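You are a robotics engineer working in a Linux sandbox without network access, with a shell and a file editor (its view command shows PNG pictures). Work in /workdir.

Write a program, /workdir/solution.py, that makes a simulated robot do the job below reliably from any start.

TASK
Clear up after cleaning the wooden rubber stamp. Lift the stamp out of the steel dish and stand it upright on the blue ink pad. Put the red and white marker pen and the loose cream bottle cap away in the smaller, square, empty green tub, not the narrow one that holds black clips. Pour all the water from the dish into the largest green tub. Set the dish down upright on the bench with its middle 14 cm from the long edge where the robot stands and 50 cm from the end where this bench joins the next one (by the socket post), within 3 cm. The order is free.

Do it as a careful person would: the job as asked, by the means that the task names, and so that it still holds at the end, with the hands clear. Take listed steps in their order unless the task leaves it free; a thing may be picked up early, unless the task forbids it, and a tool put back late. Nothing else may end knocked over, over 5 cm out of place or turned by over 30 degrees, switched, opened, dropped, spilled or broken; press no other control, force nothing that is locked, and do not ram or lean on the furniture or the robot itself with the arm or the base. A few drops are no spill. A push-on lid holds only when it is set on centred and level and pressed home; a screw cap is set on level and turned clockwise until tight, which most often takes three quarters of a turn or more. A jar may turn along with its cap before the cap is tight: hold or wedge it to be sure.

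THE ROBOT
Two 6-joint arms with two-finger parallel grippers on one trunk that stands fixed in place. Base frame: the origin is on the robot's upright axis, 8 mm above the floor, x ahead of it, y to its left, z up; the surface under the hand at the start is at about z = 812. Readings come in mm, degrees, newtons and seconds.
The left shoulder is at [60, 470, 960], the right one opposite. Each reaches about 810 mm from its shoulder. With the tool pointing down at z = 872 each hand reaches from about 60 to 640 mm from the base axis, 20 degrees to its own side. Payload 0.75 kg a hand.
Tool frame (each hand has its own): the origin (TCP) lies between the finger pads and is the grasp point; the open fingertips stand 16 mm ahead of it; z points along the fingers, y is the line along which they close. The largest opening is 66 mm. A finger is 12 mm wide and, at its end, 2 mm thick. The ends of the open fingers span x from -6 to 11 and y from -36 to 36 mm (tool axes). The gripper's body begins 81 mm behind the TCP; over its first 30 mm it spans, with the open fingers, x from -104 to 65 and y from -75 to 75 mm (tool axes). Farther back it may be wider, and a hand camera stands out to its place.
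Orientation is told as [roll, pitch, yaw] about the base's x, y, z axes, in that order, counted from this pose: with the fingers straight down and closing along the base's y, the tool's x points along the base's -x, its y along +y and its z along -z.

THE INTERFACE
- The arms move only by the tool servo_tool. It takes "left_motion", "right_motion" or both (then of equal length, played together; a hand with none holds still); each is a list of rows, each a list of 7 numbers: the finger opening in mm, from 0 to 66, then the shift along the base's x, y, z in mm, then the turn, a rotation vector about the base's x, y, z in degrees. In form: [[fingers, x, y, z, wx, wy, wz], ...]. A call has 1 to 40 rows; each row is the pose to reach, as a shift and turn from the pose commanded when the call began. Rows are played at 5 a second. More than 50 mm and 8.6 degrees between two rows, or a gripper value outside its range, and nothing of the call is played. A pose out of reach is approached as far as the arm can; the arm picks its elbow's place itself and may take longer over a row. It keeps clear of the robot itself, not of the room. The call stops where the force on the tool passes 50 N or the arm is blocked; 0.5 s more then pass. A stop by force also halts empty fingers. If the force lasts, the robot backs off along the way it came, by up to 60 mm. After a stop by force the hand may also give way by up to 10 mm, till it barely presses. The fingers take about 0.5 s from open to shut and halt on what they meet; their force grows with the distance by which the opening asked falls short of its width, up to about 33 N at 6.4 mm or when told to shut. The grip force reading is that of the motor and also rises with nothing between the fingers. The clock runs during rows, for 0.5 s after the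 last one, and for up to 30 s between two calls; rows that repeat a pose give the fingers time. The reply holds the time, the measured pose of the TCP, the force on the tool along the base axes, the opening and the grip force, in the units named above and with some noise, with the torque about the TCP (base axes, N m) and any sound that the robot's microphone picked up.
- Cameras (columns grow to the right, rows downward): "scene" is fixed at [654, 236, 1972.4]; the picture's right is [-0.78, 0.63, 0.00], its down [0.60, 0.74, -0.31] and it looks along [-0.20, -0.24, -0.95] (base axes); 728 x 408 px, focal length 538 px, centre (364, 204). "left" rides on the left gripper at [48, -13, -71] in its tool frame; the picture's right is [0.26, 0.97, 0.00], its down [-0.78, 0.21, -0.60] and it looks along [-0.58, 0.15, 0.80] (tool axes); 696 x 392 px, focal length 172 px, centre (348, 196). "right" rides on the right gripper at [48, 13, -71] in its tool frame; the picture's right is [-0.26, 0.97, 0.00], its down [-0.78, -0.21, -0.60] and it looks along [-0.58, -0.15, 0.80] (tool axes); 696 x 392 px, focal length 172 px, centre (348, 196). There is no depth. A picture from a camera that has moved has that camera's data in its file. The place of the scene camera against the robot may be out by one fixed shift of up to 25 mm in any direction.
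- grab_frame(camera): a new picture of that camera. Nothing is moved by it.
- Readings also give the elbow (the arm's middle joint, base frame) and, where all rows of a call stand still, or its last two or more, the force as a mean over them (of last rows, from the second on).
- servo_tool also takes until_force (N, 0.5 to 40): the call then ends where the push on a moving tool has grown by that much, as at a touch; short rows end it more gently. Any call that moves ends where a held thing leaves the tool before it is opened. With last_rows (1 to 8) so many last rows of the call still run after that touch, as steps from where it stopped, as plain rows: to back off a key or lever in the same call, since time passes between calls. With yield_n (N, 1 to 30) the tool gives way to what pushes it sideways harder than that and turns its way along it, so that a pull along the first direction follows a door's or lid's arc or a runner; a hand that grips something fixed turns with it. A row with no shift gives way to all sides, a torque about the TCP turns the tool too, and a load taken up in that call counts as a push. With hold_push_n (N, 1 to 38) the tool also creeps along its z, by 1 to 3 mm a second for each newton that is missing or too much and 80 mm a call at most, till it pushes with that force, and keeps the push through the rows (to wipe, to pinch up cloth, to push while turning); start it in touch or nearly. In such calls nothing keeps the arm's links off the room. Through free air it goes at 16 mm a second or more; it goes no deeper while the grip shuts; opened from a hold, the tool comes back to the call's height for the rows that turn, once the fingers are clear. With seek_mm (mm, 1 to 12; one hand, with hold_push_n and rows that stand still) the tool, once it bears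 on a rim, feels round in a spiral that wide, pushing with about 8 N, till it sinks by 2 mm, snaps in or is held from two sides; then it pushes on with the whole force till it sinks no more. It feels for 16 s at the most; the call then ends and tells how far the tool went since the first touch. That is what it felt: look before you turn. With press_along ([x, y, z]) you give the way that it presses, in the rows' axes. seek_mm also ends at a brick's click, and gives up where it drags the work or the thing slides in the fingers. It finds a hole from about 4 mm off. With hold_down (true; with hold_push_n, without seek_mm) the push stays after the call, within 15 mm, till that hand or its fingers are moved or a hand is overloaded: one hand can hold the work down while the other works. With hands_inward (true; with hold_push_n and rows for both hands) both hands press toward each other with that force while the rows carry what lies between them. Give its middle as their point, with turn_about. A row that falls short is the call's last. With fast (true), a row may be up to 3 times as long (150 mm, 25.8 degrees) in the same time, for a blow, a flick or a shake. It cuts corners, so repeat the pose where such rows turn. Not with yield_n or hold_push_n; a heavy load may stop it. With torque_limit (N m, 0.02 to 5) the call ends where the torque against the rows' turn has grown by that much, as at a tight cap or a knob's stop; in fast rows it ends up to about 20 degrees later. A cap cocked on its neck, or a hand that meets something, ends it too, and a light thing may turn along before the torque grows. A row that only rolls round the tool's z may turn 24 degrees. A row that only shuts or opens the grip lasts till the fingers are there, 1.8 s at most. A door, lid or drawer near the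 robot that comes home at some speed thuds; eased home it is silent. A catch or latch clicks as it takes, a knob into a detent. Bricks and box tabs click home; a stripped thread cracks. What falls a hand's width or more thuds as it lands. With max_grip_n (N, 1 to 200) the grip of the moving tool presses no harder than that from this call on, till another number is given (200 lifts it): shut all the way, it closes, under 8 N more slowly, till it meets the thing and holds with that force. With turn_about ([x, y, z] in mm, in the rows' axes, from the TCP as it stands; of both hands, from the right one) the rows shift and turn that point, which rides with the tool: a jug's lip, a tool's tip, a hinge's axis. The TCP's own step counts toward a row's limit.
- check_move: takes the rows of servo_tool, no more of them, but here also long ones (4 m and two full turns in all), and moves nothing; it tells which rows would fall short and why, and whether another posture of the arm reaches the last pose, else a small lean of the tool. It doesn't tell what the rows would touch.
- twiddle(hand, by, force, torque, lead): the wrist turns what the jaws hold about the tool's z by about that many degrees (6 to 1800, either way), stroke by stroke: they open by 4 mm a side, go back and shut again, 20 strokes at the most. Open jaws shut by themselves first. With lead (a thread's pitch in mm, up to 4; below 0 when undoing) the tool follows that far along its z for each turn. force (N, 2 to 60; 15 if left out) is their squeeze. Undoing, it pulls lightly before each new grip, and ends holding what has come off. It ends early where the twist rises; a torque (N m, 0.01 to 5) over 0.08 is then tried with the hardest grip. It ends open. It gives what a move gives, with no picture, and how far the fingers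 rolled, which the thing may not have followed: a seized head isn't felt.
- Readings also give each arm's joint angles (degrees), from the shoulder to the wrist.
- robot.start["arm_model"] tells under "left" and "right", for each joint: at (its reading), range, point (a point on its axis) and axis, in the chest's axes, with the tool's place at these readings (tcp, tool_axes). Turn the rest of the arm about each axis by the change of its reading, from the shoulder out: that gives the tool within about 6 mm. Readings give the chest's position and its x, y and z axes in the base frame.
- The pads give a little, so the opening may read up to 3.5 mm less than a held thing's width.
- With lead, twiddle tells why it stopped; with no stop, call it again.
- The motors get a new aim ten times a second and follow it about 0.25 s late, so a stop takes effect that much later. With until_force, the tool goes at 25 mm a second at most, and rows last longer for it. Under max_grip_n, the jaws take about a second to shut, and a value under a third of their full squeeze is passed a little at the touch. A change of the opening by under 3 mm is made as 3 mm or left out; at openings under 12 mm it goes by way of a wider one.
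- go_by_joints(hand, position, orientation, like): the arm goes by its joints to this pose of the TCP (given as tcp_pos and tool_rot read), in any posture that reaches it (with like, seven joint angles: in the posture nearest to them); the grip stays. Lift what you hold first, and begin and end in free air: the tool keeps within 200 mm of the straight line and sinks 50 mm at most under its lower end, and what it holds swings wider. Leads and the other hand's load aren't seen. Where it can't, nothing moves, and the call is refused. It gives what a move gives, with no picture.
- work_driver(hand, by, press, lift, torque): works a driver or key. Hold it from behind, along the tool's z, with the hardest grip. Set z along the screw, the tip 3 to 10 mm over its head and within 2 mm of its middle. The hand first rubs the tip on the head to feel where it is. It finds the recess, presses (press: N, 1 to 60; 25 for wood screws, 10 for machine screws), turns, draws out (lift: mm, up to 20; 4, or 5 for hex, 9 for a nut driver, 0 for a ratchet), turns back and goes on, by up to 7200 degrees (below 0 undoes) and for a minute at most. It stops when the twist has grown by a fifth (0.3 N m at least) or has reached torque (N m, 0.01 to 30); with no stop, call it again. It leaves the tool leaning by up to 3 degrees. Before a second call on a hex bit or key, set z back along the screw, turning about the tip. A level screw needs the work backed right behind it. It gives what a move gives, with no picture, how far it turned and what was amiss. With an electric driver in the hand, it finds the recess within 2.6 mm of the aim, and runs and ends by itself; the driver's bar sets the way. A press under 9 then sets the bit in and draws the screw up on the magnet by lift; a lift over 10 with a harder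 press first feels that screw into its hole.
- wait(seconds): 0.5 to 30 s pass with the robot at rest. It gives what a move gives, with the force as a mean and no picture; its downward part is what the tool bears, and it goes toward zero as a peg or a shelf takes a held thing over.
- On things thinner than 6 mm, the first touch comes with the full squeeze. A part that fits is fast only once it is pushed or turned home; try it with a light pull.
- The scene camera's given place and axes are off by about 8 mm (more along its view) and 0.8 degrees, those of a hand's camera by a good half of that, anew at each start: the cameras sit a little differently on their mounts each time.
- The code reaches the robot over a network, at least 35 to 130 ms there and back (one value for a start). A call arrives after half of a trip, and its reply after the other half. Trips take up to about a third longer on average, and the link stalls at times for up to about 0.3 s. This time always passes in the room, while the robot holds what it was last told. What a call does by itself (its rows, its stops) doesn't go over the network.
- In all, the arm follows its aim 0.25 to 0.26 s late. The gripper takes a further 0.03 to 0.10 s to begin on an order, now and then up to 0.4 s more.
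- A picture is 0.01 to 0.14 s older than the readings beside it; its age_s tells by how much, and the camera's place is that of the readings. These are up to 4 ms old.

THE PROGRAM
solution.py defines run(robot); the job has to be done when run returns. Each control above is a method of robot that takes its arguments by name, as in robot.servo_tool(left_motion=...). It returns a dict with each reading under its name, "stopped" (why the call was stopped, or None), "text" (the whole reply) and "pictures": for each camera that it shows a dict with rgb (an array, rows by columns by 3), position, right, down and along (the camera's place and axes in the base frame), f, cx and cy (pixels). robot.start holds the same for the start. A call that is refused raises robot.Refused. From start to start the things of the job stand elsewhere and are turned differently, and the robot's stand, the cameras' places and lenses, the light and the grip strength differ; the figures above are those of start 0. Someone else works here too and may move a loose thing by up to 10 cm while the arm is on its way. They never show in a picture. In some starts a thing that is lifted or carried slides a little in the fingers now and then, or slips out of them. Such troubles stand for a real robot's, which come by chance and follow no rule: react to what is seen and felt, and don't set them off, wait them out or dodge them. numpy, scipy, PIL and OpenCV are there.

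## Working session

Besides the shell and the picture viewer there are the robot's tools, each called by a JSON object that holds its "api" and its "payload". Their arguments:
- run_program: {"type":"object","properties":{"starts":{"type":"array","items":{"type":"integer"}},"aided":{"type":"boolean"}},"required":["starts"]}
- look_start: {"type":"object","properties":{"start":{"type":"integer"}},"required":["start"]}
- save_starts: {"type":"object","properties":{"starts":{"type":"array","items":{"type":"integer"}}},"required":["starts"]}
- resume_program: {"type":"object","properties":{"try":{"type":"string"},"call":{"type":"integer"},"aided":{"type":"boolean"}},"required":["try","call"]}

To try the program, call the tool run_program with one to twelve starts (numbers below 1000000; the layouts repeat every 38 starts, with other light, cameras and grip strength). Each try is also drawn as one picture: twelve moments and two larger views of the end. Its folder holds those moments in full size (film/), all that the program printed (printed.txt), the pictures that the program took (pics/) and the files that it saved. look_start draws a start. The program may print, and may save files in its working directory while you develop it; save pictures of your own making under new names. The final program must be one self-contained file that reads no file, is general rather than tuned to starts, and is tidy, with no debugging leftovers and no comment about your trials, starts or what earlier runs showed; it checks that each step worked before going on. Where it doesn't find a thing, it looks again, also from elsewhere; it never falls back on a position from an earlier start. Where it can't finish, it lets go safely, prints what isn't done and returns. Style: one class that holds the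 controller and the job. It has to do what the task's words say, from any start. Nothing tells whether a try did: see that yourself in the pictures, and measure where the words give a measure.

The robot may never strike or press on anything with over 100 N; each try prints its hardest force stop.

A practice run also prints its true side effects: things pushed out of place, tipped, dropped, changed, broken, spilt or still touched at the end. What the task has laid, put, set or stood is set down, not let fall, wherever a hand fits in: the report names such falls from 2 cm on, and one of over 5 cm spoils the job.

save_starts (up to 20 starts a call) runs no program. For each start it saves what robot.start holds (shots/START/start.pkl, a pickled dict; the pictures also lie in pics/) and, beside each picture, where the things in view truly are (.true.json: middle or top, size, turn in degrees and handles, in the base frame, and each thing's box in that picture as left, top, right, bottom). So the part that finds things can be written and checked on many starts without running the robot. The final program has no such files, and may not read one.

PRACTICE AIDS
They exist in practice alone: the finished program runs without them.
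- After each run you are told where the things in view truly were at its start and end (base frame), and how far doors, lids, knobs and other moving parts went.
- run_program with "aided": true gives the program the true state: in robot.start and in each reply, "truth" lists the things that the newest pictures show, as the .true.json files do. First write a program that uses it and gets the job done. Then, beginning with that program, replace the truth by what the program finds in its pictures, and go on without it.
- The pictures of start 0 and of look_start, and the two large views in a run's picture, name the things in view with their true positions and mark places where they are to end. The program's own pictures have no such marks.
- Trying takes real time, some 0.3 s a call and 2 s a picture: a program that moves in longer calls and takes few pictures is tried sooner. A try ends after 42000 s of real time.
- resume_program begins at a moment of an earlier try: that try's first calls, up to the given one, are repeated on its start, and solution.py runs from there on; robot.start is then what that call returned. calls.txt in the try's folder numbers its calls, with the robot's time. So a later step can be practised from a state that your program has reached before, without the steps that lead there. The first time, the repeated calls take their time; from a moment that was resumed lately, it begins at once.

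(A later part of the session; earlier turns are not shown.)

View /workdir/tmp/a.png

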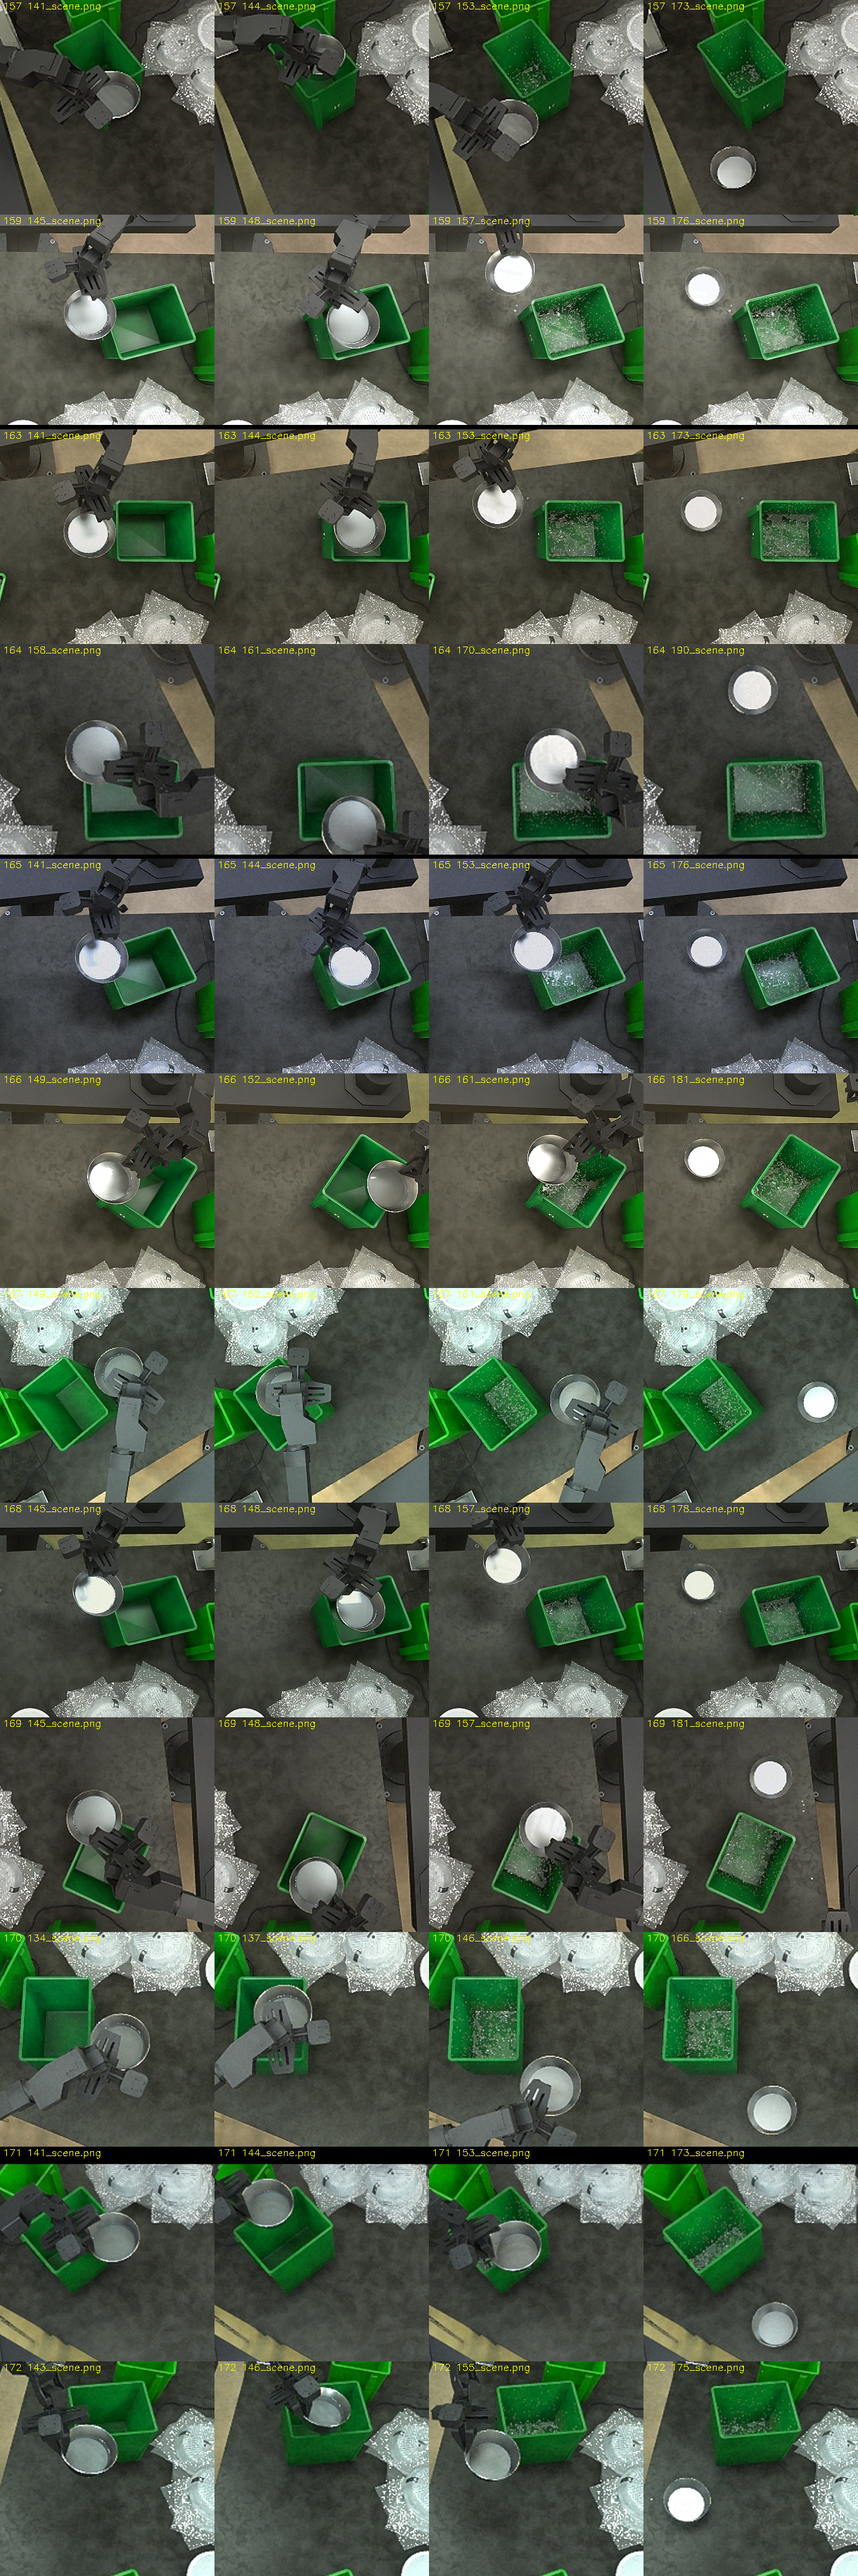

